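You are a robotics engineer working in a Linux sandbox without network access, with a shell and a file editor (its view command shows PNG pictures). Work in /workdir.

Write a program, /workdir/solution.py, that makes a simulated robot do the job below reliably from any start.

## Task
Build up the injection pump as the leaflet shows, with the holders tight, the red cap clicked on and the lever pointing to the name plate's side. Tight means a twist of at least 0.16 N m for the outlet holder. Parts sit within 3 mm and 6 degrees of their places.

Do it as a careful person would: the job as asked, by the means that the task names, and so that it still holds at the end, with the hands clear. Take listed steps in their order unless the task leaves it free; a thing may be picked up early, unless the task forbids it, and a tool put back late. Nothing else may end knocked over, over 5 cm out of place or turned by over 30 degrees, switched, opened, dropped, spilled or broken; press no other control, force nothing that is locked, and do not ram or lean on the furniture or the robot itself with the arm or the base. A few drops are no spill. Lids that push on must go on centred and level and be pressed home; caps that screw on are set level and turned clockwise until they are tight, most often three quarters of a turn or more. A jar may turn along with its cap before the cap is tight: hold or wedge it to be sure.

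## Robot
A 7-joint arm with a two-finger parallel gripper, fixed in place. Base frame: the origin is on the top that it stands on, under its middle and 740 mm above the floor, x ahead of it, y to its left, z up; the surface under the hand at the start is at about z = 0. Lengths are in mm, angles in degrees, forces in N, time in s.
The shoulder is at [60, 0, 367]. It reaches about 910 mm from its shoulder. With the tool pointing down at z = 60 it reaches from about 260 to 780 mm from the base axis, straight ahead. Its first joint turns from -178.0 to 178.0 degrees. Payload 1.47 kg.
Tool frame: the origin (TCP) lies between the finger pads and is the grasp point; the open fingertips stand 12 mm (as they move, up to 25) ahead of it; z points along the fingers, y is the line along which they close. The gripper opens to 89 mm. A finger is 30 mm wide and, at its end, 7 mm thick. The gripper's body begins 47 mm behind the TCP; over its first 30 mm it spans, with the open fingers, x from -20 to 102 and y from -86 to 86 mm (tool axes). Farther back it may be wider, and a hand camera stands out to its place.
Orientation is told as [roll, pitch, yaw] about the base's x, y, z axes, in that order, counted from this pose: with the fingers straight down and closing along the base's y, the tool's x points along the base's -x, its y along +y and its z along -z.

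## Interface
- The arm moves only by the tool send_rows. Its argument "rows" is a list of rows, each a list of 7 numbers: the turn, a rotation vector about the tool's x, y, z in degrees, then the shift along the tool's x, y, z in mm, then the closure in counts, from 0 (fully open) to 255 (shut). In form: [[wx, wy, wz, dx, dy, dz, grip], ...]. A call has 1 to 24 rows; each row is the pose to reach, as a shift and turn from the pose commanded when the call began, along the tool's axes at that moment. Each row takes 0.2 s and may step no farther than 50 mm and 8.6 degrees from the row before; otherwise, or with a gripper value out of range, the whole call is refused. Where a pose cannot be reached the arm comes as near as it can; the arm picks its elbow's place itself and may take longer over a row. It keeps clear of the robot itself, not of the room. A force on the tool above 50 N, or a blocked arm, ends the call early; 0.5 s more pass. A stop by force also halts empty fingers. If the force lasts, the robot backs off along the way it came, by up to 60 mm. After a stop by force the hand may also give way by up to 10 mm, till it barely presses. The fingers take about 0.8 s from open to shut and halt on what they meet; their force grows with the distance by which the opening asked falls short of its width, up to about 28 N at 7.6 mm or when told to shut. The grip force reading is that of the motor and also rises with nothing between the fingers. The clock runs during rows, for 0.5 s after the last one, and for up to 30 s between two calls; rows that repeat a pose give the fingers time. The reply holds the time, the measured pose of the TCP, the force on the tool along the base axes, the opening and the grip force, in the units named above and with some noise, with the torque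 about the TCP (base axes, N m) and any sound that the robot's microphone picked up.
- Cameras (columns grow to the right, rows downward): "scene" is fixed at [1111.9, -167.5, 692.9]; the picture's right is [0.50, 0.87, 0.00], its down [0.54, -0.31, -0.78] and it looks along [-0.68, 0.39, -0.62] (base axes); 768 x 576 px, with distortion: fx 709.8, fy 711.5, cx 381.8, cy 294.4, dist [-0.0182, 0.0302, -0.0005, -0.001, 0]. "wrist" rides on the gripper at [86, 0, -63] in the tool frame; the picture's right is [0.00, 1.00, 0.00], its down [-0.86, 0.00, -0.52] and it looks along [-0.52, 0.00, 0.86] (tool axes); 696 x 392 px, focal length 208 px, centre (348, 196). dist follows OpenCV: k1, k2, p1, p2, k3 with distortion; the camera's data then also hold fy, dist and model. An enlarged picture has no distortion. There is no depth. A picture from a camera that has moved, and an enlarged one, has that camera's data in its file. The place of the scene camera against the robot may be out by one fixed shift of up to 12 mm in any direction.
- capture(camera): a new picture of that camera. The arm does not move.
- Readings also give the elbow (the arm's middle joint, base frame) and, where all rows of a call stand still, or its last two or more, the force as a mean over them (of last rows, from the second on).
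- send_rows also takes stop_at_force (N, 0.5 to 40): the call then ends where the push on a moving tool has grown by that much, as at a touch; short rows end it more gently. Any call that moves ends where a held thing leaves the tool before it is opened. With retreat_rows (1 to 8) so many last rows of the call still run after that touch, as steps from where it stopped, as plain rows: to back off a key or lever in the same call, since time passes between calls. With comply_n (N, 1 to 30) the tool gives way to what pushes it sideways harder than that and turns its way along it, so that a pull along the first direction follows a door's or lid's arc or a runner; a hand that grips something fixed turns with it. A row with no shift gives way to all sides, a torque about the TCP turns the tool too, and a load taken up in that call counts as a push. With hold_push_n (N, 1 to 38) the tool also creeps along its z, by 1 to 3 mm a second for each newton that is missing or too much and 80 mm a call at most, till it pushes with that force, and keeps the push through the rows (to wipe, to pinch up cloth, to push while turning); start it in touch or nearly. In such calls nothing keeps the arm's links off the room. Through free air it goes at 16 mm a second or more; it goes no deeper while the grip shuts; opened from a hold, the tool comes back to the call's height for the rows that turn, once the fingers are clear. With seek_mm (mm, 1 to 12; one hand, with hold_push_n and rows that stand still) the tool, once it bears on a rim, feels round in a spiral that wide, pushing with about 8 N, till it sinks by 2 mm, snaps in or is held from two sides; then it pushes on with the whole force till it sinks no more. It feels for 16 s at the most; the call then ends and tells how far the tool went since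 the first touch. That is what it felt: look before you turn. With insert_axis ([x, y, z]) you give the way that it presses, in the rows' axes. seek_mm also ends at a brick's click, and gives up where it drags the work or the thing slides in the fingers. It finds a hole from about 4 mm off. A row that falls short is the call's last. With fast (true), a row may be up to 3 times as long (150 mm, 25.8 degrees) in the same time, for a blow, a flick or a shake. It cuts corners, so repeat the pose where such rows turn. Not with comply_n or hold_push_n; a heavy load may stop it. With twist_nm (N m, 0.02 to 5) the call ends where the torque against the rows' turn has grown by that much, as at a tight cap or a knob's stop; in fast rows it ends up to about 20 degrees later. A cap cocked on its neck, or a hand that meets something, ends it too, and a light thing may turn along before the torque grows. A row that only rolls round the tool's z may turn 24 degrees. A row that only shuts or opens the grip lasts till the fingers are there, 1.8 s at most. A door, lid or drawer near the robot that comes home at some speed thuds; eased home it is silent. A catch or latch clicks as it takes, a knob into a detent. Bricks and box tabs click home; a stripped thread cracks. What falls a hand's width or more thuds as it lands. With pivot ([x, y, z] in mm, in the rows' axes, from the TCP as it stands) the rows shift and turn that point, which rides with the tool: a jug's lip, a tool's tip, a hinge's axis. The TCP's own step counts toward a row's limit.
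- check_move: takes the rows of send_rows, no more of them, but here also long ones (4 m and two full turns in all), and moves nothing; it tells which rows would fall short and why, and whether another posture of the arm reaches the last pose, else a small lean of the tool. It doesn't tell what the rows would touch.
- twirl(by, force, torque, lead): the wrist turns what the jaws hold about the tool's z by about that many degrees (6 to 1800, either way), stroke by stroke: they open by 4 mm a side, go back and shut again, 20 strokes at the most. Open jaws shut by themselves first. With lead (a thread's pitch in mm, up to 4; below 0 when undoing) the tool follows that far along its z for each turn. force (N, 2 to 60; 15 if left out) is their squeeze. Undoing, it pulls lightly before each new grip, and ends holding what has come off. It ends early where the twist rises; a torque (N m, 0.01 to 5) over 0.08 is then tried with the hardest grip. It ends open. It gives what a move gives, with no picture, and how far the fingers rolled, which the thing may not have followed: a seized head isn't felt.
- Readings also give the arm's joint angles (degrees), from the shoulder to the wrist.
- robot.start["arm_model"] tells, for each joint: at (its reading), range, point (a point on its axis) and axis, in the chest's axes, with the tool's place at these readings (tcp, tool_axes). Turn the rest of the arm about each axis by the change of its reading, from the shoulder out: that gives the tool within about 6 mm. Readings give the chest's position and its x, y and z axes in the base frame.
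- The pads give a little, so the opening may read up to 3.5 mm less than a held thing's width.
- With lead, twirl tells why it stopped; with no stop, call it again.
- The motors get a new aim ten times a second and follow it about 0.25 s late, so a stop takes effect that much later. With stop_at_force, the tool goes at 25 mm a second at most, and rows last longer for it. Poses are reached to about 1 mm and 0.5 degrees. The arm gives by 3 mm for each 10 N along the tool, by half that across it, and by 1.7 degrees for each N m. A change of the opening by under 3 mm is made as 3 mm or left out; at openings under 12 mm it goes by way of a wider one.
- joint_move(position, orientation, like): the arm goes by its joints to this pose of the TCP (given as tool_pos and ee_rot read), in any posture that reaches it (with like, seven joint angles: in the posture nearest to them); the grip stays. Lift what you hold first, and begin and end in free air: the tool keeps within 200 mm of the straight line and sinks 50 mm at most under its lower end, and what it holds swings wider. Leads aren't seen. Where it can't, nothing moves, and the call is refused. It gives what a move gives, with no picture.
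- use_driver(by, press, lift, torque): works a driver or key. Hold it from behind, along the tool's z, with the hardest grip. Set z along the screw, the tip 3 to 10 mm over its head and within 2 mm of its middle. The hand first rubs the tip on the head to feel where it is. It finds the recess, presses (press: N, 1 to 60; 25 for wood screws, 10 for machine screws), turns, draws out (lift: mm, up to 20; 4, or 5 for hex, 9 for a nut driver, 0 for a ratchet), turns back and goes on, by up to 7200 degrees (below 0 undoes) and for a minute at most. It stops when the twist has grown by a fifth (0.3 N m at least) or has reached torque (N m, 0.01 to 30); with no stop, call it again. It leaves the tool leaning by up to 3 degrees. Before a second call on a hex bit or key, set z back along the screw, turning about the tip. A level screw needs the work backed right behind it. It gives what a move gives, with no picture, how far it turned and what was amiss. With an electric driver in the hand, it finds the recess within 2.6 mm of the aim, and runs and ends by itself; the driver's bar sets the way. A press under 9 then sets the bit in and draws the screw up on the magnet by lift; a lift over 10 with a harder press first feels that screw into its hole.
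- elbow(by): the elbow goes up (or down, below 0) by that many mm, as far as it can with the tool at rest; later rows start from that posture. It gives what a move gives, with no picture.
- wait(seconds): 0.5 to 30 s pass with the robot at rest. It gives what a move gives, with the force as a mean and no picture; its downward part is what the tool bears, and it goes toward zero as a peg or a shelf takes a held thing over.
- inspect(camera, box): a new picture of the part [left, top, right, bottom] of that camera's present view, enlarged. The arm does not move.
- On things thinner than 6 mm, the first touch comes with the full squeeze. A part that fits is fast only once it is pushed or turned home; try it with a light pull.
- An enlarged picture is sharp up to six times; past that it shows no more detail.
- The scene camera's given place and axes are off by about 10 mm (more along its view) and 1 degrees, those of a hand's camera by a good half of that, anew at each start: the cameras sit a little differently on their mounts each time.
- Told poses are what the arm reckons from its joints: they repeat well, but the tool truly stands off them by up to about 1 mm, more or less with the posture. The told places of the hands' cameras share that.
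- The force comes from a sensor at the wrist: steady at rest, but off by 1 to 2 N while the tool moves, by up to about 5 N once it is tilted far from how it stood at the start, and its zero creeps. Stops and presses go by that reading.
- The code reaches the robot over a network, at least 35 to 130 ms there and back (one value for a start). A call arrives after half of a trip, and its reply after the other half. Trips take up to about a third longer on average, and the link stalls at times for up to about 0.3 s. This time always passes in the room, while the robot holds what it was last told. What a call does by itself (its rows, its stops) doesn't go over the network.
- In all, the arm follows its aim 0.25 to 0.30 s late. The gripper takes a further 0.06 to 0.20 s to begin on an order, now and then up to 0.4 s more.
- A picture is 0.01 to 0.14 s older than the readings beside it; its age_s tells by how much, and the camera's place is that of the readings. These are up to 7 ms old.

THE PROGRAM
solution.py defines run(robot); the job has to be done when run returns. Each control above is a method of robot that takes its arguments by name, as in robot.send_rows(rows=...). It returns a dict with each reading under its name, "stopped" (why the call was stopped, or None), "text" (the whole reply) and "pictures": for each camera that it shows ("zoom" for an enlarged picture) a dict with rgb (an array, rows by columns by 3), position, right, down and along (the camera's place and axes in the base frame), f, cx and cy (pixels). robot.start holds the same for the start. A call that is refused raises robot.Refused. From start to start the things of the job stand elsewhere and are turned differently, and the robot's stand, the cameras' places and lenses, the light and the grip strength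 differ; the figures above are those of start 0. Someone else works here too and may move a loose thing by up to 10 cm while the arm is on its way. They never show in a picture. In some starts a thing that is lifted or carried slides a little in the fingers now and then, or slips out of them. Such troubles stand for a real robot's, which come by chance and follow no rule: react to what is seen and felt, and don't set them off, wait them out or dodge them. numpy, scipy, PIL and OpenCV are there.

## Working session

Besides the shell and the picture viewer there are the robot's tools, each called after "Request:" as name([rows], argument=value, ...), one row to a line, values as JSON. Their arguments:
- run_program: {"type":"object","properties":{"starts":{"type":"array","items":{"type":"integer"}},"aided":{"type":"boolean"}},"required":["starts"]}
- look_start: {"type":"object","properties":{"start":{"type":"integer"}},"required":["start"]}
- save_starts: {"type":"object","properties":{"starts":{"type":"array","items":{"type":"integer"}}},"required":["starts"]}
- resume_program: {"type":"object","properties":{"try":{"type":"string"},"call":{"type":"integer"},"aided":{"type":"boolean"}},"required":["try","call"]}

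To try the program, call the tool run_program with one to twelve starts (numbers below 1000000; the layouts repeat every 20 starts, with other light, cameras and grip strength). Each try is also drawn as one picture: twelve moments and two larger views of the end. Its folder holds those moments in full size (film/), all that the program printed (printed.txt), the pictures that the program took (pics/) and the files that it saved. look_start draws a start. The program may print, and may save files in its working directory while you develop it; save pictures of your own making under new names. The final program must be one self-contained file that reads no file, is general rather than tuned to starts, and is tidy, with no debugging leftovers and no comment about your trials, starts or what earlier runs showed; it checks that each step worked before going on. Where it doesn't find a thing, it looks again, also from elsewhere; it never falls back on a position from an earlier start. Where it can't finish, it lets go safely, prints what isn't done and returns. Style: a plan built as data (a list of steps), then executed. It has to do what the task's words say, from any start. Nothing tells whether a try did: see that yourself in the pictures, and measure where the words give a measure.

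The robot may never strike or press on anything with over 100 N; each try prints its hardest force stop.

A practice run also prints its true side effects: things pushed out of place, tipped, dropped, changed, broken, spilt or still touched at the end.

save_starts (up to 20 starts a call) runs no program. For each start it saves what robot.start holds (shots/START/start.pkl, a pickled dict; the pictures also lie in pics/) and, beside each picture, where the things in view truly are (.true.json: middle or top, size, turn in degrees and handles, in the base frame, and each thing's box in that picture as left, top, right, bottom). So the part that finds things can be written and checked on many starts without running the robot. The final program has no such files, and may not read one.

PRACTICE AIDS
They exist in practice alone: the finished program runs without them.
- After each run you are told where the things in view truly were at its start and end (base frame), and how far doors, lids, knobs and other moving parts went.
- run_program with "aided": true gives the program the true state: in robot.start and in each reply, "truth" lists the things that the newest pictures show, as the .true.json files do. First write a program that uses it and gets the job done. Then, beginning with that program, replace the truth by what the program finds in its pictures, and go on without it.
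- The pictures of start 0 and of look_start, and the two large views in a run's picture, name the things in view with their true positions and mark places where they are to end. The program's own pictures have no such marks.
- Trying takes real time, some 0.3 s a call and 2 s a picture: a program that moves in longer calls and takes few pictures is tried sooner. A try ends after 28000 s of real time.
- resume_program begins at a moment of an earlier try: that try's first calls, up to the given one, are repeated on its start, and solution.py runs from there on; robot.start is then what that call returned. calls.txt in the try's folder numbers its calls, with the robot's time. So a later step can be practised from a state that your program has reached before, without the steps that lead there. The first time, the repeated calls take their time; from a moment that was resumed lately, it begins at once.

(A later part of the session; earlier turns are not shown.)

```bash
cd /workdir; python3 -c "
import json,numpy as np
for s in range(20):
    T={}
    a=json.load(open(f'shots/{s}/pics/000_scene.true.json'))['things']
    b=json.load(open(f'shots/{s}/pics/000_wrist.true.json'))['things']
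    for t in a+b: T[(t['name'],tuple(t['centre']))]=t
    V=[t for t in T.values() if t['name']=='delivery valve'];S=[t for t in T.values() if t['name']=='delivery spring']
    blk=[t for t in T.values() if t['name']=='pump parts block']
    c=np.mean([t['centre'] for t in V+S],0); d=np.mean([t['centre'] for t in V],0)-np.mean([t['centre'] for t in S],0)
    y=np.arctan2(d[1],d[0])-np.pi/2; R=np.array([[np.cos(y),np.sin(y)],[-np.sin(y),np.cos(y)]])
    out=[]
    for t in sorted(T.values(),key=lambda t:t['name']):
        if t['name'].startswith('deliv') or t['name']=='pump parts block': continue
        p=R@(np.array(t['centre'])-c)[:2]
        out.append('%s(%d,%d,y%d,t%d,r%d)'%(t['name'].split()[-1][:3],p[0],p[1],(t['yaw']-np.degrees(y)+180)%360-180,t['tilt'],np.hypot(*t['centre'][:2])))
    print(s,len(T),len(blk),np.round(c),np.round(np.degrees(y)),'robot',np.round(R@(-c[:2])),' '.join(out))
"
```

```text
0 16 1 [640. 300.  55.] 0.0 robot [-640. -300.] cap(-197,127,y-33,t0,r615) dip(111,93,y-147,t94,r847) hol(-233,-256,y89,t97,r409) hol(-329,-99,y50,t97,r370) hol(-122,108,y94,t97,r659) ele(-30,-229,y35,t0,r614) ele(114,-94,y20,t0,r781) ele(-199,-77,y-107,t0,r494) lev(-446,-177,y140,t0,r229)
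1 16 1 [651. 260.  55.] -5.0 robot [-628. -312.] cap(-156,133,y-86,t0,r648) dip(8,192,y135,t94,r811) hol(-425,-110,y-168,t97,r285) hol(-318,-87,y28,t97,r382) hol(-195,-145,y1,t97,r463) ele(-66,-220,y-114,t0,r568) ele(-152,-57,y78,t0,r539) ele(-108,129,y165,t0,r682) lev(66,191,y159,t0,r858)
2 15 0 [669. 291.  55.] -2.0 robot [-657. -317.] cap(-114,-66,y-144,t0,r597) dip(94,-15,y-18,t94,r809) hol(-213,-168,y-139,t95,r467) hol(-154,-156,y42,t97,r526) hol(63,-174,y171,t97,r733) ele(-34,121,y-28,t0,r760) ele(-44,-203,y-75,t0,r622) ele(-232,133,y49,t0,r618) lev(-328,-94,y-153,t0,r396)
3 16 0 [ 305. -666.   55.] -89.0 robot [-671. -292.] cap(-444,-75,y-94,t0,r313) dip(-114,-30,y0,t94,r615) hol(-216,-148,y15,t97,r477) hol(-417,-248,y-94,t97,r257) hol(-96,-246,y-1,t97,r576) nut(-610,6,y-1,t0,r305) ele(-303,-60,y0,t82,r434) ele(82,126,y-4,t0,r861) ele(-130,91,y126,t0,r662) lev(-317,-150,y168,t0,r381)
4 15 0 [640. 300.  55.] 0.0 robot [-640. -300.] cap(-241,-191,y46,t0,r413) dip(107,-63,y-174,t94,r783) hol(-256,-109,y79,t97,r428) hol(-381,-104,y164,t97,r324) hol(-228,104,y171,t97,r577) ele(-183,-89,y-25,t0,r503) ele(-3,217,y-137,t0,r820) ele(-1,-199,y64,t0,r646) lev(-87,-161,y144,t0,r570)
5 15 0 [690. 253.  55.] 1.0 robot [-695. -239.] cap(-74,-156,y36,t0,r626) dip(-222,-162,y-68,t94,r478) hol(-274,-142,y-69,t97,r431) hol(-216,-202,y166,t97,r480) hol(-230,105,y122,t95,r578) ele(116,33,y147,t0,r856) ele(-128,-282,y-49,t0,r568) ele(-197,-74,y179,t0,r525) lev(-138,-36,y-40,t0,r592)
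6 16 1 [ 616. -226.   55.] -48.0 robot [-582. -304.] cap(-310,-72,y-73,t0,r356) dip(-135,51,y-173,t94,r570) hol(-184,-231,y-105,t97,r403) hol(-44,-199,y-132,t97,r548) hol(-237,-56,y-122,t96,r424) ele(-112,136,y-147,t0,r644) ele(-112,-94,y156,t0,r514) ele(34,211,y96,t0,r803) lev(-368,-85,y30,t0,r305)
7 16 0 [690. 300.  55.] 0.0 robot [-690. -300.] cap(-197,-86,y-18,t0,r537) dip(-270,-82,y-89,t94,r473) hol(-405,-70,y-38,t97,r366) hol(-408,-165,y32,t97,r312) hol(-306,-158,y-111,t97,r409) nut(-585,0,y0,t0,r317) ele(-32,-189,y-56,t0,r667) ele(-53,-129,y-105,t0,r659) ele(46,183,y174,t0,r880) lev(-155,-215,y-149,t0,r541)
8 16 0 [640. 250.  55.] 0.0 robot [-640. -250.] cap(-308,-172,y101,t0,r341) dip(-64,-99,y54,t1,r595) hol(-244,-94,y-17,t97,r425) hol(-342,-57,y-110,t92,r355) hol(-237,-238,y-135,t97,r403) nut(-585,0,y0,t0,r255) ele(-109,77,y155,t0,r623) ele(87,140,y35,t0,r825) ele(79,-165,y-130,t0,r724) lev(-119,-129,y9,t0,r534)
9 16 1 [ 627. -262.   55.] -45.0 robot [-628. -261.] cap(-135,104,y20,t0,r613) dip(-231,-116,y28,t94,r422) hol(-334,-111,y-116,t97,r328) hol(-463,-51,y-4,t97,r265) hol(-156,-147,y100,t97,r484) ele(-292,-14,y161,t0,r416) ele(48,174,y-37,t0,r804) ele(-100,-59,y75,t0,r564) lev(-83,-186,y-70,t0,r549)
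10 15 0 [271. 691.  55.] 50.0 robot [-703. -238.] cap(-535,69,y100,t0,r349) dip(90,-43,y8,t94,r816) hol(-376,-57,y14,t97,r373) hol(-354,-178,y61,t97,r353) hol(-22,-228,y-10,t97,r680) ele(-136,-93,y169,t0,r584) ele(-241,-248,y-150,t0,r461) ele(-114,72,y153,t0,r665) lev(-230,-129,y-99,t0,r484)
11 16 1 [570. 316.  55.] 6.0 robot [-601. -253.] cap(-283,-90,y-7,t0,r356) dip(-31,-173,y152,t94,r574) hol(-182,-199,y32,t97,r421) hol(-392,-198,y161,t97,r214) hol(-408,-22,y151,t97,r300) ele(-379,-110,y-7,t0,r263) ele(-193,-74,y-63,t0,r444) ele(124,-8,y171,t0,r765) lev(-101,-245,y158,t0,r499)
12 15 0 [590. 300.  55.] 0.0 robot [-590. -300.] cap(-112,72,y128,t0,r605) dip(106,98,y33,t94,r801) hol(-410,-208,y-49,t97,r202) hol(-284,-188,y-31,t97,r325) hol(-340,-99,y-155,t97,r320) ele(111,44,y-11,t0,r780) ele(-187,-128,y-121,t0,r438) ele(32,-181,y-130,t0,r633) lev(-115,-107,y-5,t0,r512)
13 16 0 [590. 250.  55.] 0.0 robot [-590. -250.] cap(-237,101,y177,t0,r497) dip(119,79,y-176,t94,r781) lea(-217,264,y6,t0,r635) hol(-182,-102,y-153,t97,r434) hol(-351,-159,y-85,t97,r255) hol(-28,-172,y-162,t97,r567) ele(-202,-204,y-118,t0,r390) ele(-102,60,y167,t0,r578) ele(56,210,y-46,t0,r793) lev(-281,-156,y174,t0,r322)
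14 16 0 [664. 312.  55.] -5.0 robot [-632. -373.] cap(-216,-120,y137,t0,r485) dip(-65,-112,y-76,t94,r623) lea(-261,225,y1,t0,r703) hol(-164,-200,y-82,t97,r497) hol(-330,-189,y-12,t97,r352) hol(-41,-278,y88,t97,r597) ele(-156,-108,y-59,t0,r544) ele(115,-8,y-90,t0,r831) ele(38,-253,y-56,t0,r680) lev(-311,-114,y-109,t0,r411)
15 15 0 [ 300. -640.   55.] -90.0 robot [-640. -300.] cap(-78,-190,y97,t0,r572) dip(60,-139,y-25,t94,r719) hol(-399,-75,y-48,t97,r329) hol(-391,-147,y126,t97,r291) hol(-247,-130,y-137,t97,r427) ele(-189,-57,y-36,t0,r511) ele(-109,-11,y-10,t0,r604) ele(82,171,y175,t0,r862) lev(-11,-138,y95,t0,r649)
16 15 0 [590. 300.  55.] 0.0 robot [-590. -300.] cap(-212,-85,y-34,t0,r434) dip(66,155,y-124,t94,r798) hol(-348,-228,y-27,t97,r252) hol(-287,-106,y117,t97,r359) hol(-74,-255,y179,t97,r517) ele(108,13,y73,t0,r764) ele(-88,125,y154,t0,r657) ele(-295,115,y167,t0,r509) lev(-156,-208,y-82,t0,r443)
17 16 0 [640. 300.  55.] 0.0 robot [-640. -300.] cap(-405,-132,y-88,t0,r288) dip(129,-41,y-109,t94,r811) lea(-291,252,y5,t0,r653) hol(-225,-108,y-147,t97,r457) hol(-120,-117,y55,t97,r551) hol(-463,-76,y13,t97,r285) ele(-18,-150,y159,t0,r639) ele(60,198,y-159,t0,r859) ele(-29,-253,y-34,t0,r612) lev(-319,-248,y-113,t0,r325)
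18 16 1 [576. 267.  55.] 1.0 robot [-581. -255.] cap(-164,-120,y83,t0,r437) dip(-134,-200,y46,t94,r449) hol(-386,-165,y177,t97,r213) hol(-260,-133,y-37,t95,r342) hol(-237,-190,y-60,t97,r349) ele(-112,70,y149,t0,r570) ele(-184,77,y61,t0,r517) ele(95,-167,y-109,t0,r681) lev(-16,-177,y-51,t0,r569)
19 16 0 [232. 686.  55.] 40.0 robot [-621. -373.] cap(-211,-160,y-42,t0,r461) dip(-360,-160,y-57,t94,r336) lea(-235,247,y7,t0,r731) hol(-128,-17,y-70,t95,r607) hol(-435,-160,y-12,t97,r282) hol(-227,62,y-10,t97,r587) ele(-70,-240,y16,t0,r566) ele(32,-160,y68,t0,r687) ele(114,40,y175,t0,r843) lev(-273,-158,y-18,t0,r408)
```

Request:
look_start(start=3)

```text
time: 0.0
tool_pos: [129.9, -372.1, 293.7]
ee_rot: [0.0, 0.0, 0.0]
contact_force: [0.0, -0.1, 0.0]
torque: [0.01, 0.0, 0.0]
grip_width: 88.8
grasp_force: 0.0
joint angles: [-85.0, -15.3, 5.3, 138.5, 1.7, 56.8, 99.3]
elbow: [61.9, 27.1, 662.8]
chest position: [-0.0, -0.0, 367.0]
chest axes: [[1.0, 0.0, 0.0], [0.0, 1.0, 0.0], [0.0, 0.0, 1.0]]
pictures: runs/002_start3/pics/000_scene.png, runs/002_start3/pics/000_wrist.png
```

View /workdir/runs/002_start3/pics/000_scene.png

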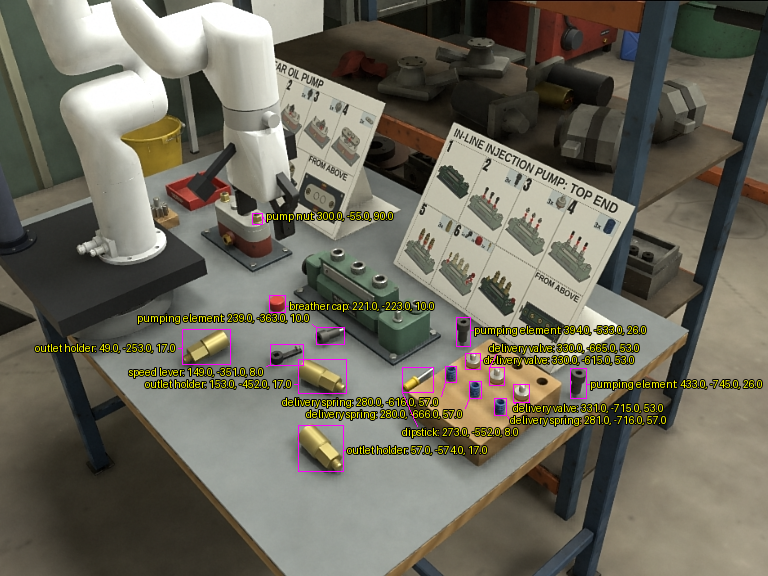

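```bash
cd /workdir; cat > solution.py <<'E'
import numpy as np
from PIL import Image
def run(robot):
    def z(name,box,cam='scene'):
        r=robot.inspect(camera=cam,box=box)
        p=r['pictures']['zoom']; print(name,p['rgb'].shape,{k:v for k,v in p.items() if k!='rgb'}); print(r['text'])
        Image.fromarray(p['rgb']).save(name+'.png')
    z('leaf',[400,0,720,330])
    z('leaf1',[440,40,580,160])
    z('leaf2',[550,90,700,230])
    z('leaf3',[420,130,560,250])
    z('leaf4',[500,190,640,310])
    z('pump',[330,190,500,340])
    z('pumpa',[340,190,440,270])
    z('pumpb',[410,260,510,340])
    z('block',[420,320,620,480])
E
grep -h -o '"name": "lea[^}]*' shots/13/pics/*.true.json
```

```text
"name": "leaflet", "centre": [373.0, 514.0, 133.0], "size": [420.0, 193.0, 265.0], "yaw": 6.0, "tilt": 0, "foot_top_z": [0.0, 265.0], "box": [414, 101, 651, 353]
"name": "leaflet", "centre": [373.0, 514.0, 133.0], "size": [420.0, 193.0, 265.0], "yaw": 6.0, "tilt": 0, "foot_top_z": [0.0, 265.0], "box": [392, 0, 696, 329]
```

Request:
run_program(starts=[0], aided=true)

```text
start 0: the program ran to its end; ended at 3 s after 9 calls; force stops 0; side effects: none; picture: runs/003_start0/film.png
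truly, at the start (base frame, mm): pumping element middle [610.0, 71.0, 26.0], turned 35.0 degrees; delivery valve middle [590.0, 325.0, 53.0], turned 0.0 degrees; delivery spring middle [590.0, 275.0, 57.0], turned 0.0 degrees; pumping element middle [754.0, 206.0, 26.0], turned 20.0 degrees; delivery valve middle [640.0, 325.0, 53.0], turned 0.0 degrees; delivery spring middle [640.0, 275.0, 57.0], turned 0.0 degrees; pumping element middle [441.0, 223.0, 26.0], turned -107.0 degrees; delivery valve middle [690.0, 325.0, 53.0], turned 0.0 degrees; delivery spring middle [690.0, 275.0, 57.0], turned 0.0 degrees; dipstick middle [751.0, 393.0, 8.0], turned -147.0 degrees; speed lever middle [194.0, 123.0, 8.0], turned 140.0 degrees; outlet holder middle [407.0, 44.0, 17.0], turned 89.0 degrees; outlet holder middle [311.0, 201.0, 17.0], turned 50.0 degrees; outlet holder middle [518.0, 408.0, 17.0], turned 94.0 degrees; breather cap middle [443.0, 427.0, 10.0], turned -33.0 degrees; pump parts block middle [640.0, 300.0, 27.0], turned 0.0 degrees
truly, at the end (base frame, mm): pumping element middle [610.0, 71.0, 26.0], turned 35.0 degrees; delivery valve middle [590.0, 325.0, 53.0], turned 0.0 degrees; delivery spring middle [590.0, 275.0, 57.0], turned 0.0 degrees; pumping element middle [754.0, 206.0, 26.0], turned 20.0 degrees; delivery valve middle [640.0, 325.0, 53.0], turned 0.0 degrees; delivery spring middle [640.0, 275.0, 57.0], turned 0.0 degrees; pumping element middle [441.0, 223.0, 26.0], turned -107.0 degrees; delivery valve middle [690.0, 325.0, 53.0], turned 0.0 degrees; delivery spring middle [690.0, 275.0, 57.0], turned 0.0 degrees; dipstick middle [751.0, 393.0, 8.0], turned -147.0 degrees; speed lever middle [194.0, 123.0, 8.0], turned 140.0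 degrees; outlet holder middle [407.0, 44.0, 17.0], turned 89.0 degrees; outlet holder middle [311.0, 201.0, 17.0], turned 50.0 degrees; outlet holder middle [518.0, 408.0, 17.0], turned 94.0 degrees; breather cap middle [443.0, 427.0, 10.0], turned -33.0 degrees; pump parts block middle [640.0, 300.0, 27.0], turned 0.0 degrees
-0.6206]), 'f': 1239.0, 'cx': 83.0, 'cy': 513.6, 'age_s': 0.086}
1.75 times; it has an f, cx and cy of its own
leaf1 (576, 768, 3) {'position': array([1111.9, -167.5,  692.9]), 'right': array([0.5005, 0.8657, 0.    ]), 'down': array([ 0.5373, -0.3106, -0.7841]), 'along': array([-0.6788,  0.3925, -0.6206]), 'f': 3400.3, 'cx': -232.0, 'cy': 1218.5, 'age_s': 0.082}
4.79 times; it has an f, cx and cy of its own
leaf2 (576, 768, 3) {'position': array([1111.9, -167.5,  692.9]), 'right': array([0.5005, 0.8657, 0.    ]), 'down': array([ 0.5373, -0.3106, -0.7841]), 'along': array([-0.6788,  0.3925, -0.6206]), 'f': 2916.6, 'cx': -618.7, 'cy': 840.2, 'age_s': 0.101}
4.11 times; it has an f, cx and cy of its own
leaf3 (576, 768, 3) {'position': array([1111.9, -167.5,  692.9]), 'right': array([0.5005, 0.8657, 0.    ]), 'down': array([ 0.5373, -0.3106, -0.7841]), 'along': array([-0.6788,  0.3925, -0.6206]), 'f': 3407.3, 'cx': -136.6, 'cy': 788.5, 'age_s': 0.073}
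4.80 times; it has an f, cx and cy of its own
leaf4 (576, 768, 3) {'position': array([1111.9, -167.5,  692.9]), 'right': array([0.5005, 0.8657, 0.    ]), 'down': array([ 0.5373, -0.3106, -0.7841]), 'along': array([-0.6788,  0.3925, -0.6206]), 'f': 3407.3, 'cx': -521.9, 'cy': 500.9, 'age_s': 0.092}
4.80 times; it has an f, cx and cy of its own
pump (576, 768, 3) {'position': array([1111.9, -167.5,  692.9]), 'right': array([0.5005, 0.8657, 0.    ]), 'down': array([ 0.5373, -0.3106, -0.7841]), 'along': array([-0.6788,  0.3925, -0.6206]), 'f': 2730.3, 'cx': 255.9, 'cy': 400.8, 'age_s': 0.088}
3.85 times; it has an f, cx and cy of its own
pumpa (576, 768, 3) {'position': array([1111.9, -167.5,  692.9]), 'right': array([0.5005, 0.8657, 0.    ]), 'down': array([ 0.5373, -0.3106, -0.7841]), 'along': array([-0.6788,  0.3925, -0.6206]), 'f': 5119.7, 'cx': 324.4, 'cy': 751.6, 'age_s': 0.07}
7.21 times; it has an f, cx and cy of its own
pumpb (576, 768, 3) {'position': array([1111.9, -167.5,  692.9]), 'right': array([0.5005, 0.8657, 0.    ]), 'down': array([ 0.5373, -0.3106, -0.7841]), 'along': array([-0.6788,  0.3925, -0.6206]), 'f': 5119.7, 'cx': -180.6, 'cy': 247.5, 'age_s': 0.085}
7.21 times; it has an f, cx and cy of its own
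block (576, 768, 3) {'position': array([1111.9, -167.5,  692.9]), 'right': array([0.5005, 0.8657, 0.    ]), 'down': array([ 0.5373, -0.3106, -0.7841]), 'along': array([-0.6788,  0.3925, -0.6206]), 'f': 2552.0, 'cx': -114.5, 'cy': -92.1, 'age_s': 0.101}
3.60 times; it has an f, cx and cy of its own
```

```bash
cd /workdir; ls runs/003_start0 runs/003_start0/pics; cat runs/003_start0/calls.txt
```

```text
runs/003_start0:
block.png
calls.txt
film
film.png
leaf.png
leaf1.png
leaf2.png
leaf3.png
leaf4.png
pics
printed.txt
pump.png
pumpa.png
pumpb.png
solution.py

runs/003_start0/pics:
000_scene.json
000_scene.png
000_wrist.json
000_wrist.png
001_zoom.json
001_zoom.png
002_zoom.json
002_zoom.png
003_zoom.json
003_zoom.png
004_zoom.json
004_zoom.png
005_zoom.json
005_zoom.png
006_zoom.json
006_zoom.png
007_zoom.json
007_zoom.png
008_zoom.json
008_zoom.png
009_zoom.json
009_zoom.png
1 0.1 s inspect
2 0.4 s inspect
3 0.7 s inspect
4 1.1 s inspect
5 1.4 s inspect
6 1.7 s inspect
7 2.0 s inspect
8 2.4 s inspect
9 2.8 s inspect
```

View /workdir/runs/003_start0/leaf.png

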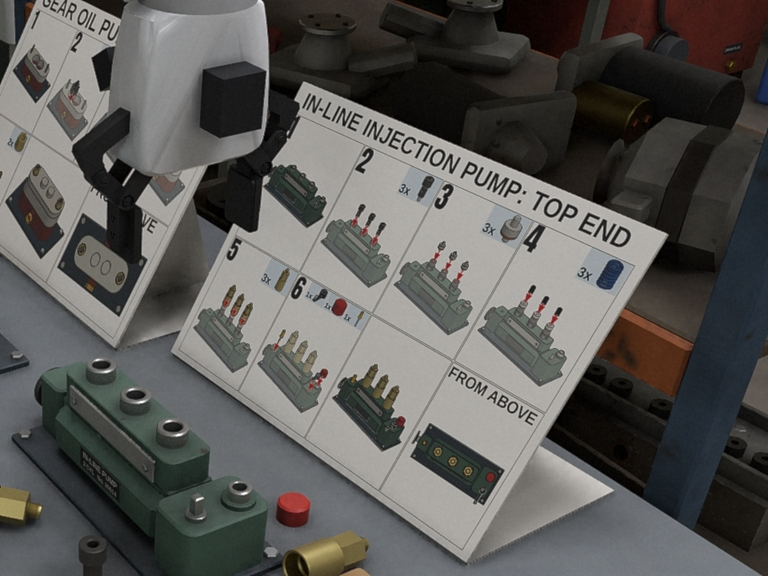

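View /workdir/runs/003_start0/leaf3.png

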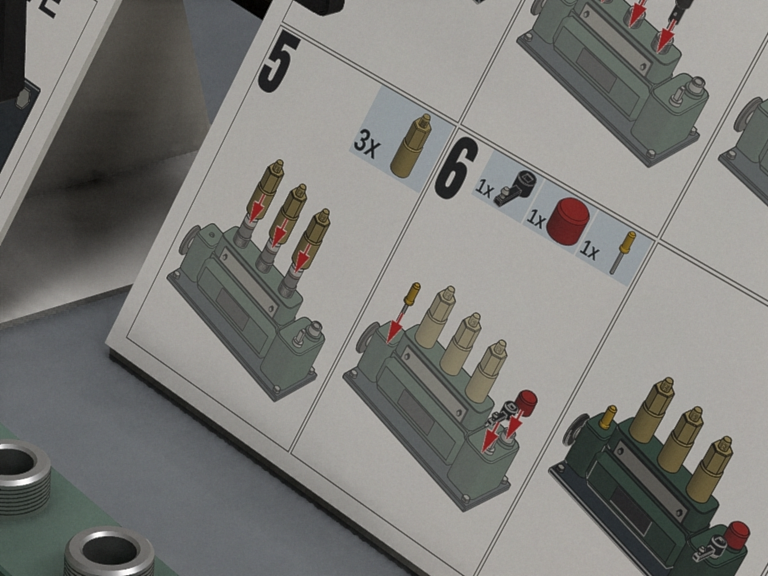

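View /workdir/runs/003_start0/leaf4.png

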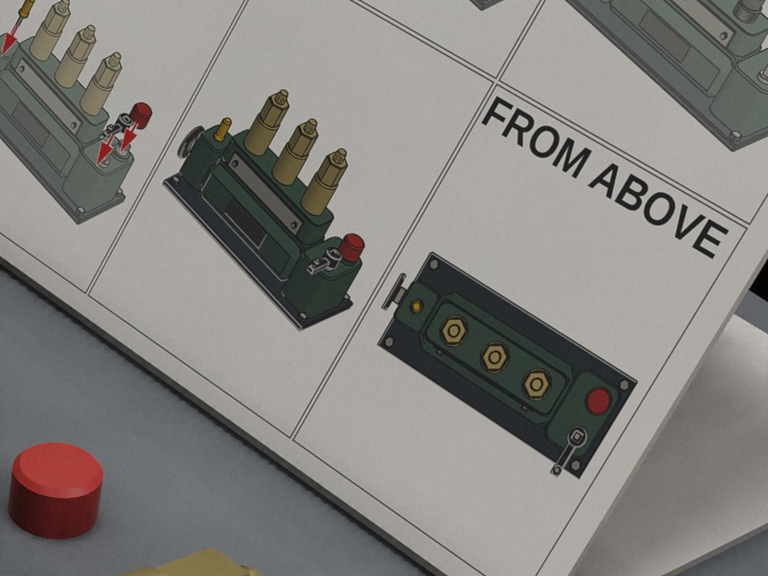

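View /workdir/runs/003_start0/pump.png

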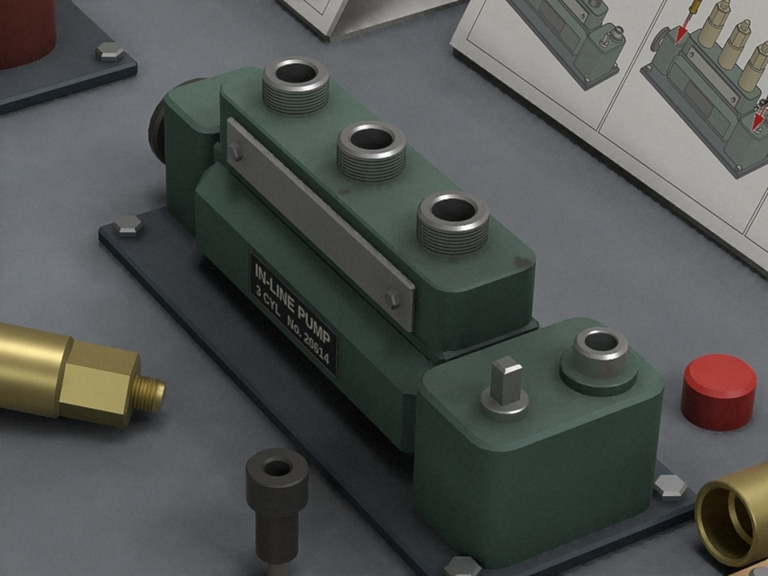

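View /workdir/runs/003_start0/leaf2.png

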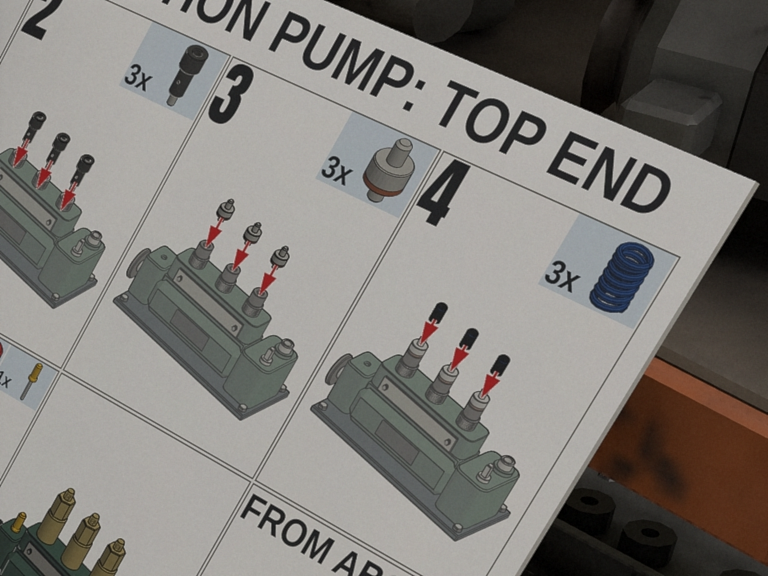

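View /workdir/runs/003_start0/block.png

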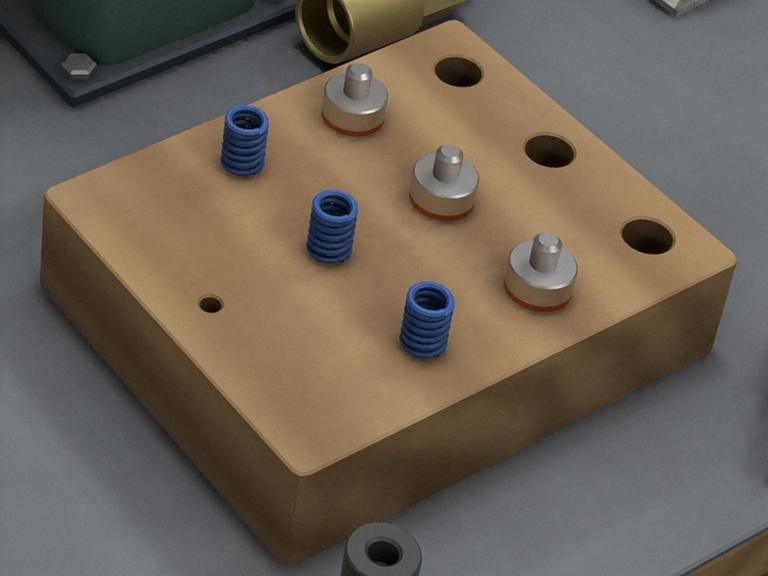

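View /workdir/runs/003_start0/film.png

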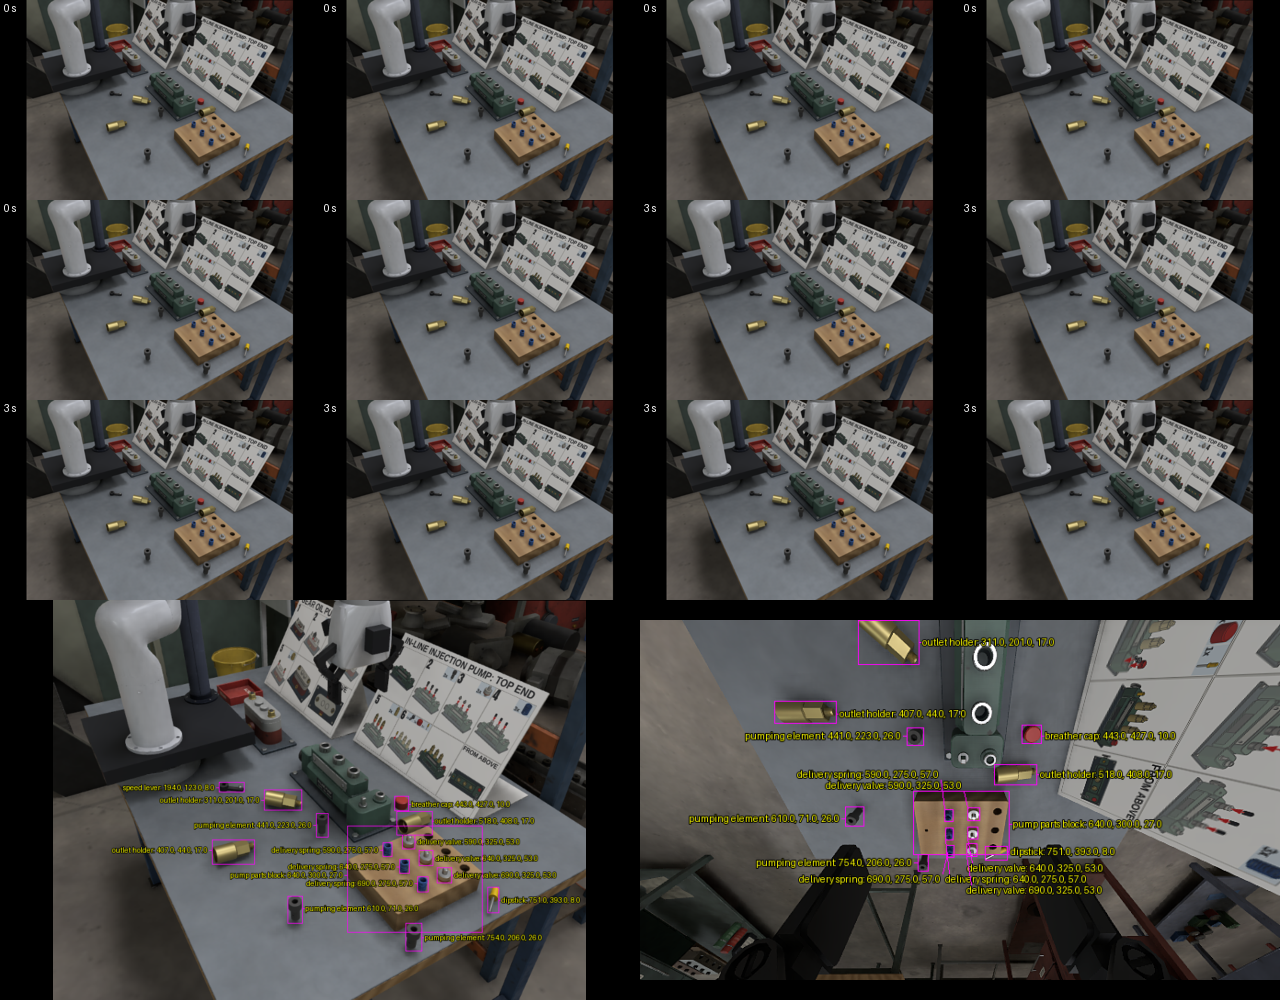

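```bash
cd /workdir
cat > base.py <<'E'
import numpy as np, time, pickle
from scipy.spatial.transform import Rotation as Rot
from PIL import Image
R0=np.diag([-1.,1,-1])
def rpy2R(a): return Rot.from_euler('xyz',a,degrees=True).as_matrix()@R0
def R2rpy(R): return Rot.from_matrix(R@R0).as_euler('xyz',degrees=True).tolist()
class Arm:
    def __init__(s,robot):
        s.r=robot; s.last=robot.start; s.grip=0; s.log=[]
    def pose(s): return np.array(s.last['tool_pos'],float), rpy2R(s.last['ee_rot'])
    def call(s,name,show=False,**k):
        t=time.time(); r=getattr(s.r,name)(**k)
        if 'tool_pos' in r: s.last=r
        if show: print(name,'%.2fs'%(time.time()-t),r['text'].replace('\n',' | '),list(r.get('pictures',{})))
        return r
    def go(s,p,R=None,grip=None,step=40,astep=7,show=False,**k):
        if grip is not None: s.grip=grip
        for _ in range(10):
            p0,Ra=s.pose()
            if R is None: R=Ra
            d=Ra.T@(np.array(p)-p0); w=Rot.from_matrix(Ra.T@R).as_rotvec(degrees=True)
            n=max(1,int(np.ceil(max(np.linalg.norm(d)/step,np.linalg.norm(w)/astep))))
            rows=[[*(w*i/n),*(d*i/n),s.grip] for i in range(1,min(n,24)+1)]
            r=s.call('send_rows',show,rows=[[float(x) for x in q] for q in rows],**k)
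            if n<=24 or r['stopped']: return r
    def snap(s,name,cam='wrist',box=None):
        r=s.r.capture(camera=cam) if box is None else s.r.inspect(camera=cam,box=[float(b) for b in box])
        p=dict(list(r['pictures'].values())[0]); p['tool_pos']=s.last['tool_pos'];p['ee_rot']=s.last['ee_rot'];p['grip_width']=s.last['grip_width']
        p['joints']=s.last['joint angles']
        pickle.dump(p,open(name+'.pkl','wb')); Image.fromarray(p['rgb']).save(name+'.png'); return p
def proj(c,P):
    d=np.asarray(P,float)-c['position']; z=d@c['along']
    return np.stack([c['cx']+c['f']*(d@c['right'])/z,c['cy']+c.get('fy',c['f'])*(d@c['down'])/z],-1)
E
cat base.py > solution.py; cat >> solution.py <<'E'
def run(robot):
    a=Arm(robot)
    t=time.time()
    r=a.go([450,150,250],rpy2R([0,0,0]),show=True); print(r.keys())
    r=a.call('capture',True,camera='wrist'); print(r.keys())
    r=a.call('check_move',True,rows=[[0,0,0,-600,0,0,0]]); print(r)
    r=a.call('wait',True,seconds=0.5)
    sc=robot.start['pictures']['scene']
    a.call('joint_move',True,position=[520,60,150],orientation=[0,0,-30])
    for g in (0,64,128,160,192,224,255):
        a.go(a.pose()[0],grip=g,show=True)
        u=proj(sc,a.pose()[0]+[0,0,50]); a.snap('g%d'%g,'scene',[u[0]-130,u[1]-100,u[0]+130,u[1]+100])
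    a.snap('closed'); 
    a.go(a.pose()[0],rpy2R([0,0,60]),grip=160,show=True)
    u=proj(sc,a.pose()[0]+[0,0,80]); a.snap('side','scene',[u[0]-130,u[1]-120,u[0]+130,u[1]+120])
    a.go([450,250,250],rpy2R([0,0,0]),grip=0,show=True)
    print(time.time()-t)
E
```

```text
(no output)
```

Request:
run_program(starts=[0])

```text
start 0: the program ran to its end; ended at 21 s after 23 calls; force stops 0; side effects: none; picture: runs/004_start0/film.png
truly, at the start (base frame, mm): pumping element middle [610.0, 71.0, 26.0], turned 35.0 degrees; delivery valve middle [590.0, 325.0, 53.0], turned 0.0 degrees; delivery spring middle [590.0, 275.0, 57.0], turned 0.0 degrees; pumping element middle [754.0, 206.0, 26.0], turned 20.0 degrees; delivery valve middle [640.0, 325.0, 53.0], turned 0.0 degrees; delivery spring middle [640.0, 275.0, 57.0], turned 0.0 degrees; pumping element middle [441.0, 223.0, 26.0], turned -107.0 degrees; delivery valve middle [690.0, 325.0, 53.0], turned 0.0 degrees; delivery spring middle [690.0, 275.0, 57.0], turned 0.0 degrees; dipstick middle [751.0, 393.0, 8.0], turned -147.0 degrees; speed lever middle [194.0, 123.0, 8.0], turned 140.0 degrees; outlet holder middle [407.0, 44.0, 17.0], turned 89.0 degrees; outlet holder middle [311.0, 201.0, 17.0], turned 50.0 degrees; outlet holder middle [518.0, 408.0, 17.0], turned 94.0 degrees; breather cap middle [443.0, 427.0, 10.0], turned -33.0 degrees; pump parts block middle [640.0, 300.0, 27.0], turned 0.0 degrees
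truly, at the end (base frame, mm): pumping element middle [610.0, 71.0, 26.0], turned 35.0 degrees; delivery valve middle [590.0, 325.0, 53.0], turned 0.0 degrees; delivery spring middle [590.0, 275.0, 57.0], turned 0.0 degrees; pumping element middle [754.0, 206.0, 26.0], turned 20.0 degrees; delivery valve middle [640.0, 325.0, 53.0], turned 0.0 degrees; delivery spring middle [640.0, 275.0, 57.0], turned 0.0 degrees; pumping element middle [441.0, 223.0, 26.0], turned -107.0 degrees; delivery valve middle [690.0, 325.0, 53.0], turned 0.0 degrees; delivery spring middle [690.0, 275.0, 57.0], turned 0.0 degrees; dipstick middle [751.0, 393.0, 8.0], turned -147.0 degrees; speed lever middle [194.0, 123.0, 8.0], turned 140.0 degrees; outlet holder middle [407.0, 44.0, 17.0], turned 89.0 degrees; outlet holder middle [311.0, 201.0, 17.0], turned 50.0 degrees; outlet holder middle [518.0, 408.0, 17.0], turned 94.0 degrees; breather cap middle [443.0, 427.0, 10.0], turned -33.0 degrees; pump parts block middle [640.0, 300.0, 27.0], turned 0.0 degrees
_rows 0.82s time: 10.6 | tool_pos: [520.0, 59.7, 149.6] | ee_rot: [0.2, 0.2, -30.0] | contact_force: [-0.2, 0.1, 0.4] | mean force: [-0.17, 0.1, 0.38] | torque: [-0.02, -0.03, 0.01] | grip_width: 22.0 | grasp_force: 0.0 | joint angles: [1.0, 15.9, 6.2, 129.7, -2.5, 34.7, -140.9] | elbow: [190.1, 7.9, 635.1] | joints allow a turn about the tool's z of: [360.0, -40.0] | chest position: [0.1, -0.0, 366.9] | chest axes: [[1.0, 0.0, 0.0], [0.0, 1.0, 0.0], [0.0, 0.0, 1.0]] []
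send_rows 0.79s time: 11.9 | tool_pos: [520.0, 59.7, 149.5] | ee_rot: [0.2, 0.2, -30.0] | contact_force: [-0.2, 0.1, 0.4] | mean force: [-0.19, 0.07, 0.37] | torque: [-0.02, -0.04, 0.01] | grip_width: 10.8 | grasp_force: 0.1 | joint angles: [1.0, 15.9, 6.2, 129.7, -2.5, 34.7, -140.9] | elbow: [190.1, 7.9, 635.1] | joints allow a turn about the tool's z of: [360.0, -40.0] | chest position: [0.1, -0.0, 366.9] | chest axes: [[1.0, 0.0, 0.0], [0.0, 1.0, 0.0], [0.0, 0.0, 1.0]] []
send_rows 1.03s time: 13.5 | tool_pos: [520.0, 59.7, 149.5] | ee_rot: [0.2, 0.2, -30.0] | contact_force: [-0.2, 0.1, 0.3] | mean force: [-0.21, 0.05, 0.37] | torque: [-0.02, -0.04, 0.01] | grip_width: 0.0 | grasp_force: 22.7 | joint angles: [1.0, 15.9, 6.2, 129.7, -2.5, 34.7, -140.9] | elbow: [190.1, 7.9, 635.1] | joints allow a turn about the tool's z of: [360.0, -40.0] | chest position: [0.1, -0.0, 366.9] | chest axes: [[1.0, 0.0, 0.0], [0.0, 1.0, 0.0], [0.0, 0.0, 1.0]] []
send_rows 2.83s time: 18.1 | tool_pos: [519.2, 61.1, 149.0] | ee_rot: [-0.1, 0.2, 52.3] | contact_force: [0.0, 0.1, 0.3] | torque: [-0.03, -0.02, 0.01] | grip_width: 32.9 | grasp_force: 0.1 | joint angles: [-65.8, 91.6, 95.1, 122.9, -88.7, 95.4, -175.2] | elbow: [228.0, -246.0, 363.0] | out of reach, approached as far as the arm can: row 13 (row 13: joint 7 at its end (1 is at the shoulder); short by 0.0 mm and 8.0 degrees) | joints allow a turn about the tool's z of: [350.0, 0.0] | chest position: [0.1, -0.0, 366.9] | chest axes: [[1.0, 0.0, 0.0], [0.0, 1.0, 0.0], [0.0, 0.0, 1.0]] []
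send_rows 2.07s time: 21.4 | tool_pos: [450.5, 248.2, 250.5] | ee_rot: [0.1, -0.1, 0.0] | contact_force: [-0.1, 0.1, 0.2] | torque: [-0.02, -0.03, -0.01] | grip_width: 88.7 | grasp_force: 0.0 | joint angles: [-40.5, 80.4, 104.7, 119.0, -74.4, 97.8, -99.1] | elbow: [311.0, -147.0, 428.9] | joints allow a turn about the tool's z of: [310.0, -70.0] | chest position: [0.1, -0.0, 366.9] | chest axes: [[1.0, 0.0, 0.0], [0.0, 1.0, 0.0], [0.0, 0.0, 1.0]] []
25.469693660736084
```

```bash
cd /workdir; head -c 5000 runs/004_start0/printed.txt | cut -c1-700; grep -o 'grip_width: [0-9.]*' runs/004_start0/printed.txt | tr '\n' ' '; python3 -c "
import cv2,numpy as np
d='runs/004_start0/'
I=[cv2.resize(cv2.imread(d+n+'.png'),(512,384)) for n in ['g0','g128','g192','g255','side','closed']]
cv2.imwrite('my/a.png',np.vstack([np.hstack(I[:3]),np.hstack(I[3:])]))"
```

```text
send_rows 1.00s time: 1.4 | tool_pos: [449.8, 149.6, 249.9] | ee_rot: [0.1, 0.0, 0.0] | contact_force: [-0.3, -0.1, 0.2] | torque: [-0.01, -0.05, -0.01] | grip_width: 88.7 | grasp_force: 0.1 | joint angles: [19.1, -4.0, 1.9, 135.0, 0.3, 48.9, -159.2] | elbow: [90.0, 11.9, 663.0] | joints allow a turn about the tool's z of: [330.0, -10.0] | chest position: [0.1, -0.0, 366.9] | chest axes: [[1.0, 0.0, 0.0], [0.0, 1.0, 0.0], [0.0, 0.0, 1.0]] []
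dict_keys(['stopped', 'text', 'time', 'tool_pos', 'ee_rot', 'contact_force', 'torque', 'grip_width', 'grasp_force', 'joint angles', 'elbow', "joints allow a turn about the tool's z of", 'chest position', 'chest axes', 'pictures'])
capture 0.51s taken ['wrist']
dict_keys(['stopped', 'text', 'taken', 'pictures'])
check_move 0.35s would fall short: row 1 (row 1: the arm is stretched; short by 294.0 mm and 0.0 degrees; no clear posture reaches the last pose from here) []
{'stopped': None, 'text': 'would fall short: row 1 (row 1: the arm is stretched; short by 294.0 mm and 0.0 degrees; no clear posture reaches the last pose from here)', 'would fall short': 'row 1 (row 1: the arm is stretched; short by 294.0 mm and 0.0 degrees; no clear posture reaches the last pose from here)', 'pictures': {}}
wait 0.65s time: 2.6 | tool_pos: [449.8, 150.0, 249.7] | ee_rot: [0.0, 0.0, -0.1] | contact_force: [-0.1, 0.1, 0.3] | mean force: [-0.03, 0.13, 0.22] | torque: [-0.03, -0.01, 0.0] | grip_width: 88.7 | grasp_force: 0.1 | joint angles: [19.1, -3.9, 1.9, 135.0, 0.2, 48.9, -159.0] | elbow: [90.0, 11.9, 663.0] | chest position: [0.1, -0.0, 366.9] | chest axes: [[1.0, 0.0, 0.0], [0.0, 1.0, 0.0], [0.0, 0.0, 1.0]] []
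joint_move 1.14s time: 3.9 | tool_pos: [520.3, 59.8, 150.1] | ee_rot: [0.2, 0.3, -30.1] | contact_force: [-0.1, 0.0, 0.5] | torque: [0.0, -0.03, 0.0] | grip_width: 88.7 | grasp_force: 0.1 | joint angles: [1.0, 15.9, 6.3, 129.6, -2.5, 34.8, -140.9] | elbow: [190.1, 7.9, 635.1] | chest position: [0.1, -0.0, 366.9] | chest axes: [[1.0, -0.0001, 0.0], [0.0001, 1.0, 0.0], [0.0, 0.0, 1.0]] []
send_rows 0.49s time: 4.7 | tool_pos: [520.0, 59.8, 149.6] | ee_rot: [0.2, 0.2, -30.0] | contact_force: [-0.2, 0.2, 0.4] | mean force: [-0.12, 0.1, 0.41] | torque: [-0.04, -0.03, 0.0] | grip_width: 88.7 | grasp_force: 0.1 | joint angles: [1.0, 15.9, 6.2, 129.7, -2.5, 34.7, -140.9] | elbow: [190.1, 7.9, 635.1] | joints allow a turn about the tool's z of: [360.0, -40.0] | chest position: [0.1, -0.0, 366.9] | chest axes: [[1.0, 0.0, 0.0], [0.0, 1.0, 0.0], [0.0, 0.0, 1.0]] []
send_rows 0.91s time: 6.2 | tool_pos: [520.0, 59.8, 149.7] | ee_rot: [0.2, 0.2, -30.0] | contact_force: [-0.2, 0.1, 0.4] | mean force: [-0.16, 0.1, 0.4] | torque: [-0.02, -0.03, 0.01] | grip_width: 66.9 | grasp_force: 0.1 | joint angles: [1.0, 15.9, 6.2, 129.7, -2.5, 34.7, -140.9] | elbow: [190.1, 7.9, 635.1] | joints allow a turn about the tool's z of: [360.0, -40.0] | chest position: [0.1, -0.0, 366.9] | chest axes: [[1.0, 0.0, 0.0], [0.0, 1.0, 0.0], [0.0, 0.0, 1.0]] []
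send_rows 1.02s time: 7.7 | tool_pos: [520.0, 59.8, 149.6] | ee_rot: [0.2, 0.2, -30.0] | contact_force: [-0.1, 0.1, 0.3] | mean force: [-0.17, 0.09, 0.39] | torque: [-0.03, -0.03, 0.01] | grip_width: 44.1 | grasp_force: 0.0 | joint angles: [1.0, 15.9, 6.2, 129.7, -2.5, 34.7, -140.9] | elbow: [190.1, 7.9, 635.1] | joints allow a turn about the tool's z of: [360.0, -40.0] | chest position: [0.1, -0.0, 366.9] | chest axes: [[1.0, 0.0, 0.0], [0.0, 1.0, 0.0], [0.0, 0.0, 1.0]] []
send_rows 0.95s time: 9.3 | tool_pos: [520.0, 59.8, 149.6] | ee_rot: [0.2, 0.2, -30.0] | contact_force: [-0.1, 0.1, 0.4] | mean force: [-0.17, 0.1, 0.39] | torque: [-0.03, -0.02, 0.01] | grip_width: 32.9 | grasp_force: 0.1 | joint angles: [1.0, 15.9, 6.2, 129.7, -2.5, 34.7, -140.9] | elbow: [190.1, 7.9, 635.1] | joints allow a turn about the tool's z of: [360.0, -40.0] | chest position: [0.1, -0.0, 366.9] | chest axes: [[1.0, 0.0, 0.0], [0.0, 1.0, 0.0], [0.0, 0.0, 1.0]] []
send_rows 0.82s time: 10.6 | tool_pos: [520.0, 59.7, 149.6] | ee_rot: [0.2, 0.2, -30.0] | contact_force: [-0.2, 0.1, 0.4] | mean force: [-0.17, 0.1, 0.38] | torque: [-0.02, -0.03, 0.01] | grip_width: 22.0 | grasp_force: 0.0 | joint angles: [1.0, 15.9, 6.2, 129.7, -2.5, 34.7, -140.9] | elbow: [190.1, 7.9, 635.1] | joints allow a turn about the tool's z of: [360.0, -40.0] | chest position: [0.1, -0.0, 366.9] | chest axes: [[1.0, 0.0, 0.0], [0.0, 1.0, 0.0], [0.0, 0.0, 1.0]] []
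send_rows 0.79s time: 11.9 | tool_pos: [520.0, 59.7, 149.5] | ee_rot: [0.2, 0.2, -30.0] | contact_force: [-0.2, 0.1, 0.4] | mean force: [-0.19, 0.07, 0.37] | torque: [-0.02, -0.04, 0.01] | grip_width: 10.8 | grasp_force: 0.1 | joint angles: [1.0, 15.9, 6.2, 129.7, -2.5, 34.7, -140.9] | elbow: [190.1, 7.9, 635.1] | joints allow a turn about the tool's z of: [360.0, -40.0] | chest position: [0.1, -0.0, 366.9] | chest axes: [[1.0, 0.0, 0.0], [0.0, 1.0, 0.0], [0.0, 0.0, 1.0]] []
send_rows 1.03s time: 13.5 | tool_pos: [520.0, 59.7, 149.5] | ee_rot: [0.2, 0.2, 
grip_width: 88.7 grip_width: 88.7 grip_width: 88.7 grip_width: 88.7 grip_width: 66.9 grip_width: 44.1 grip_width: 32.9 grip_width: 22.0 grip_width: 10.8 grip_width: 0.0 grip_width: 32.9 grip_width: 88.7 
```

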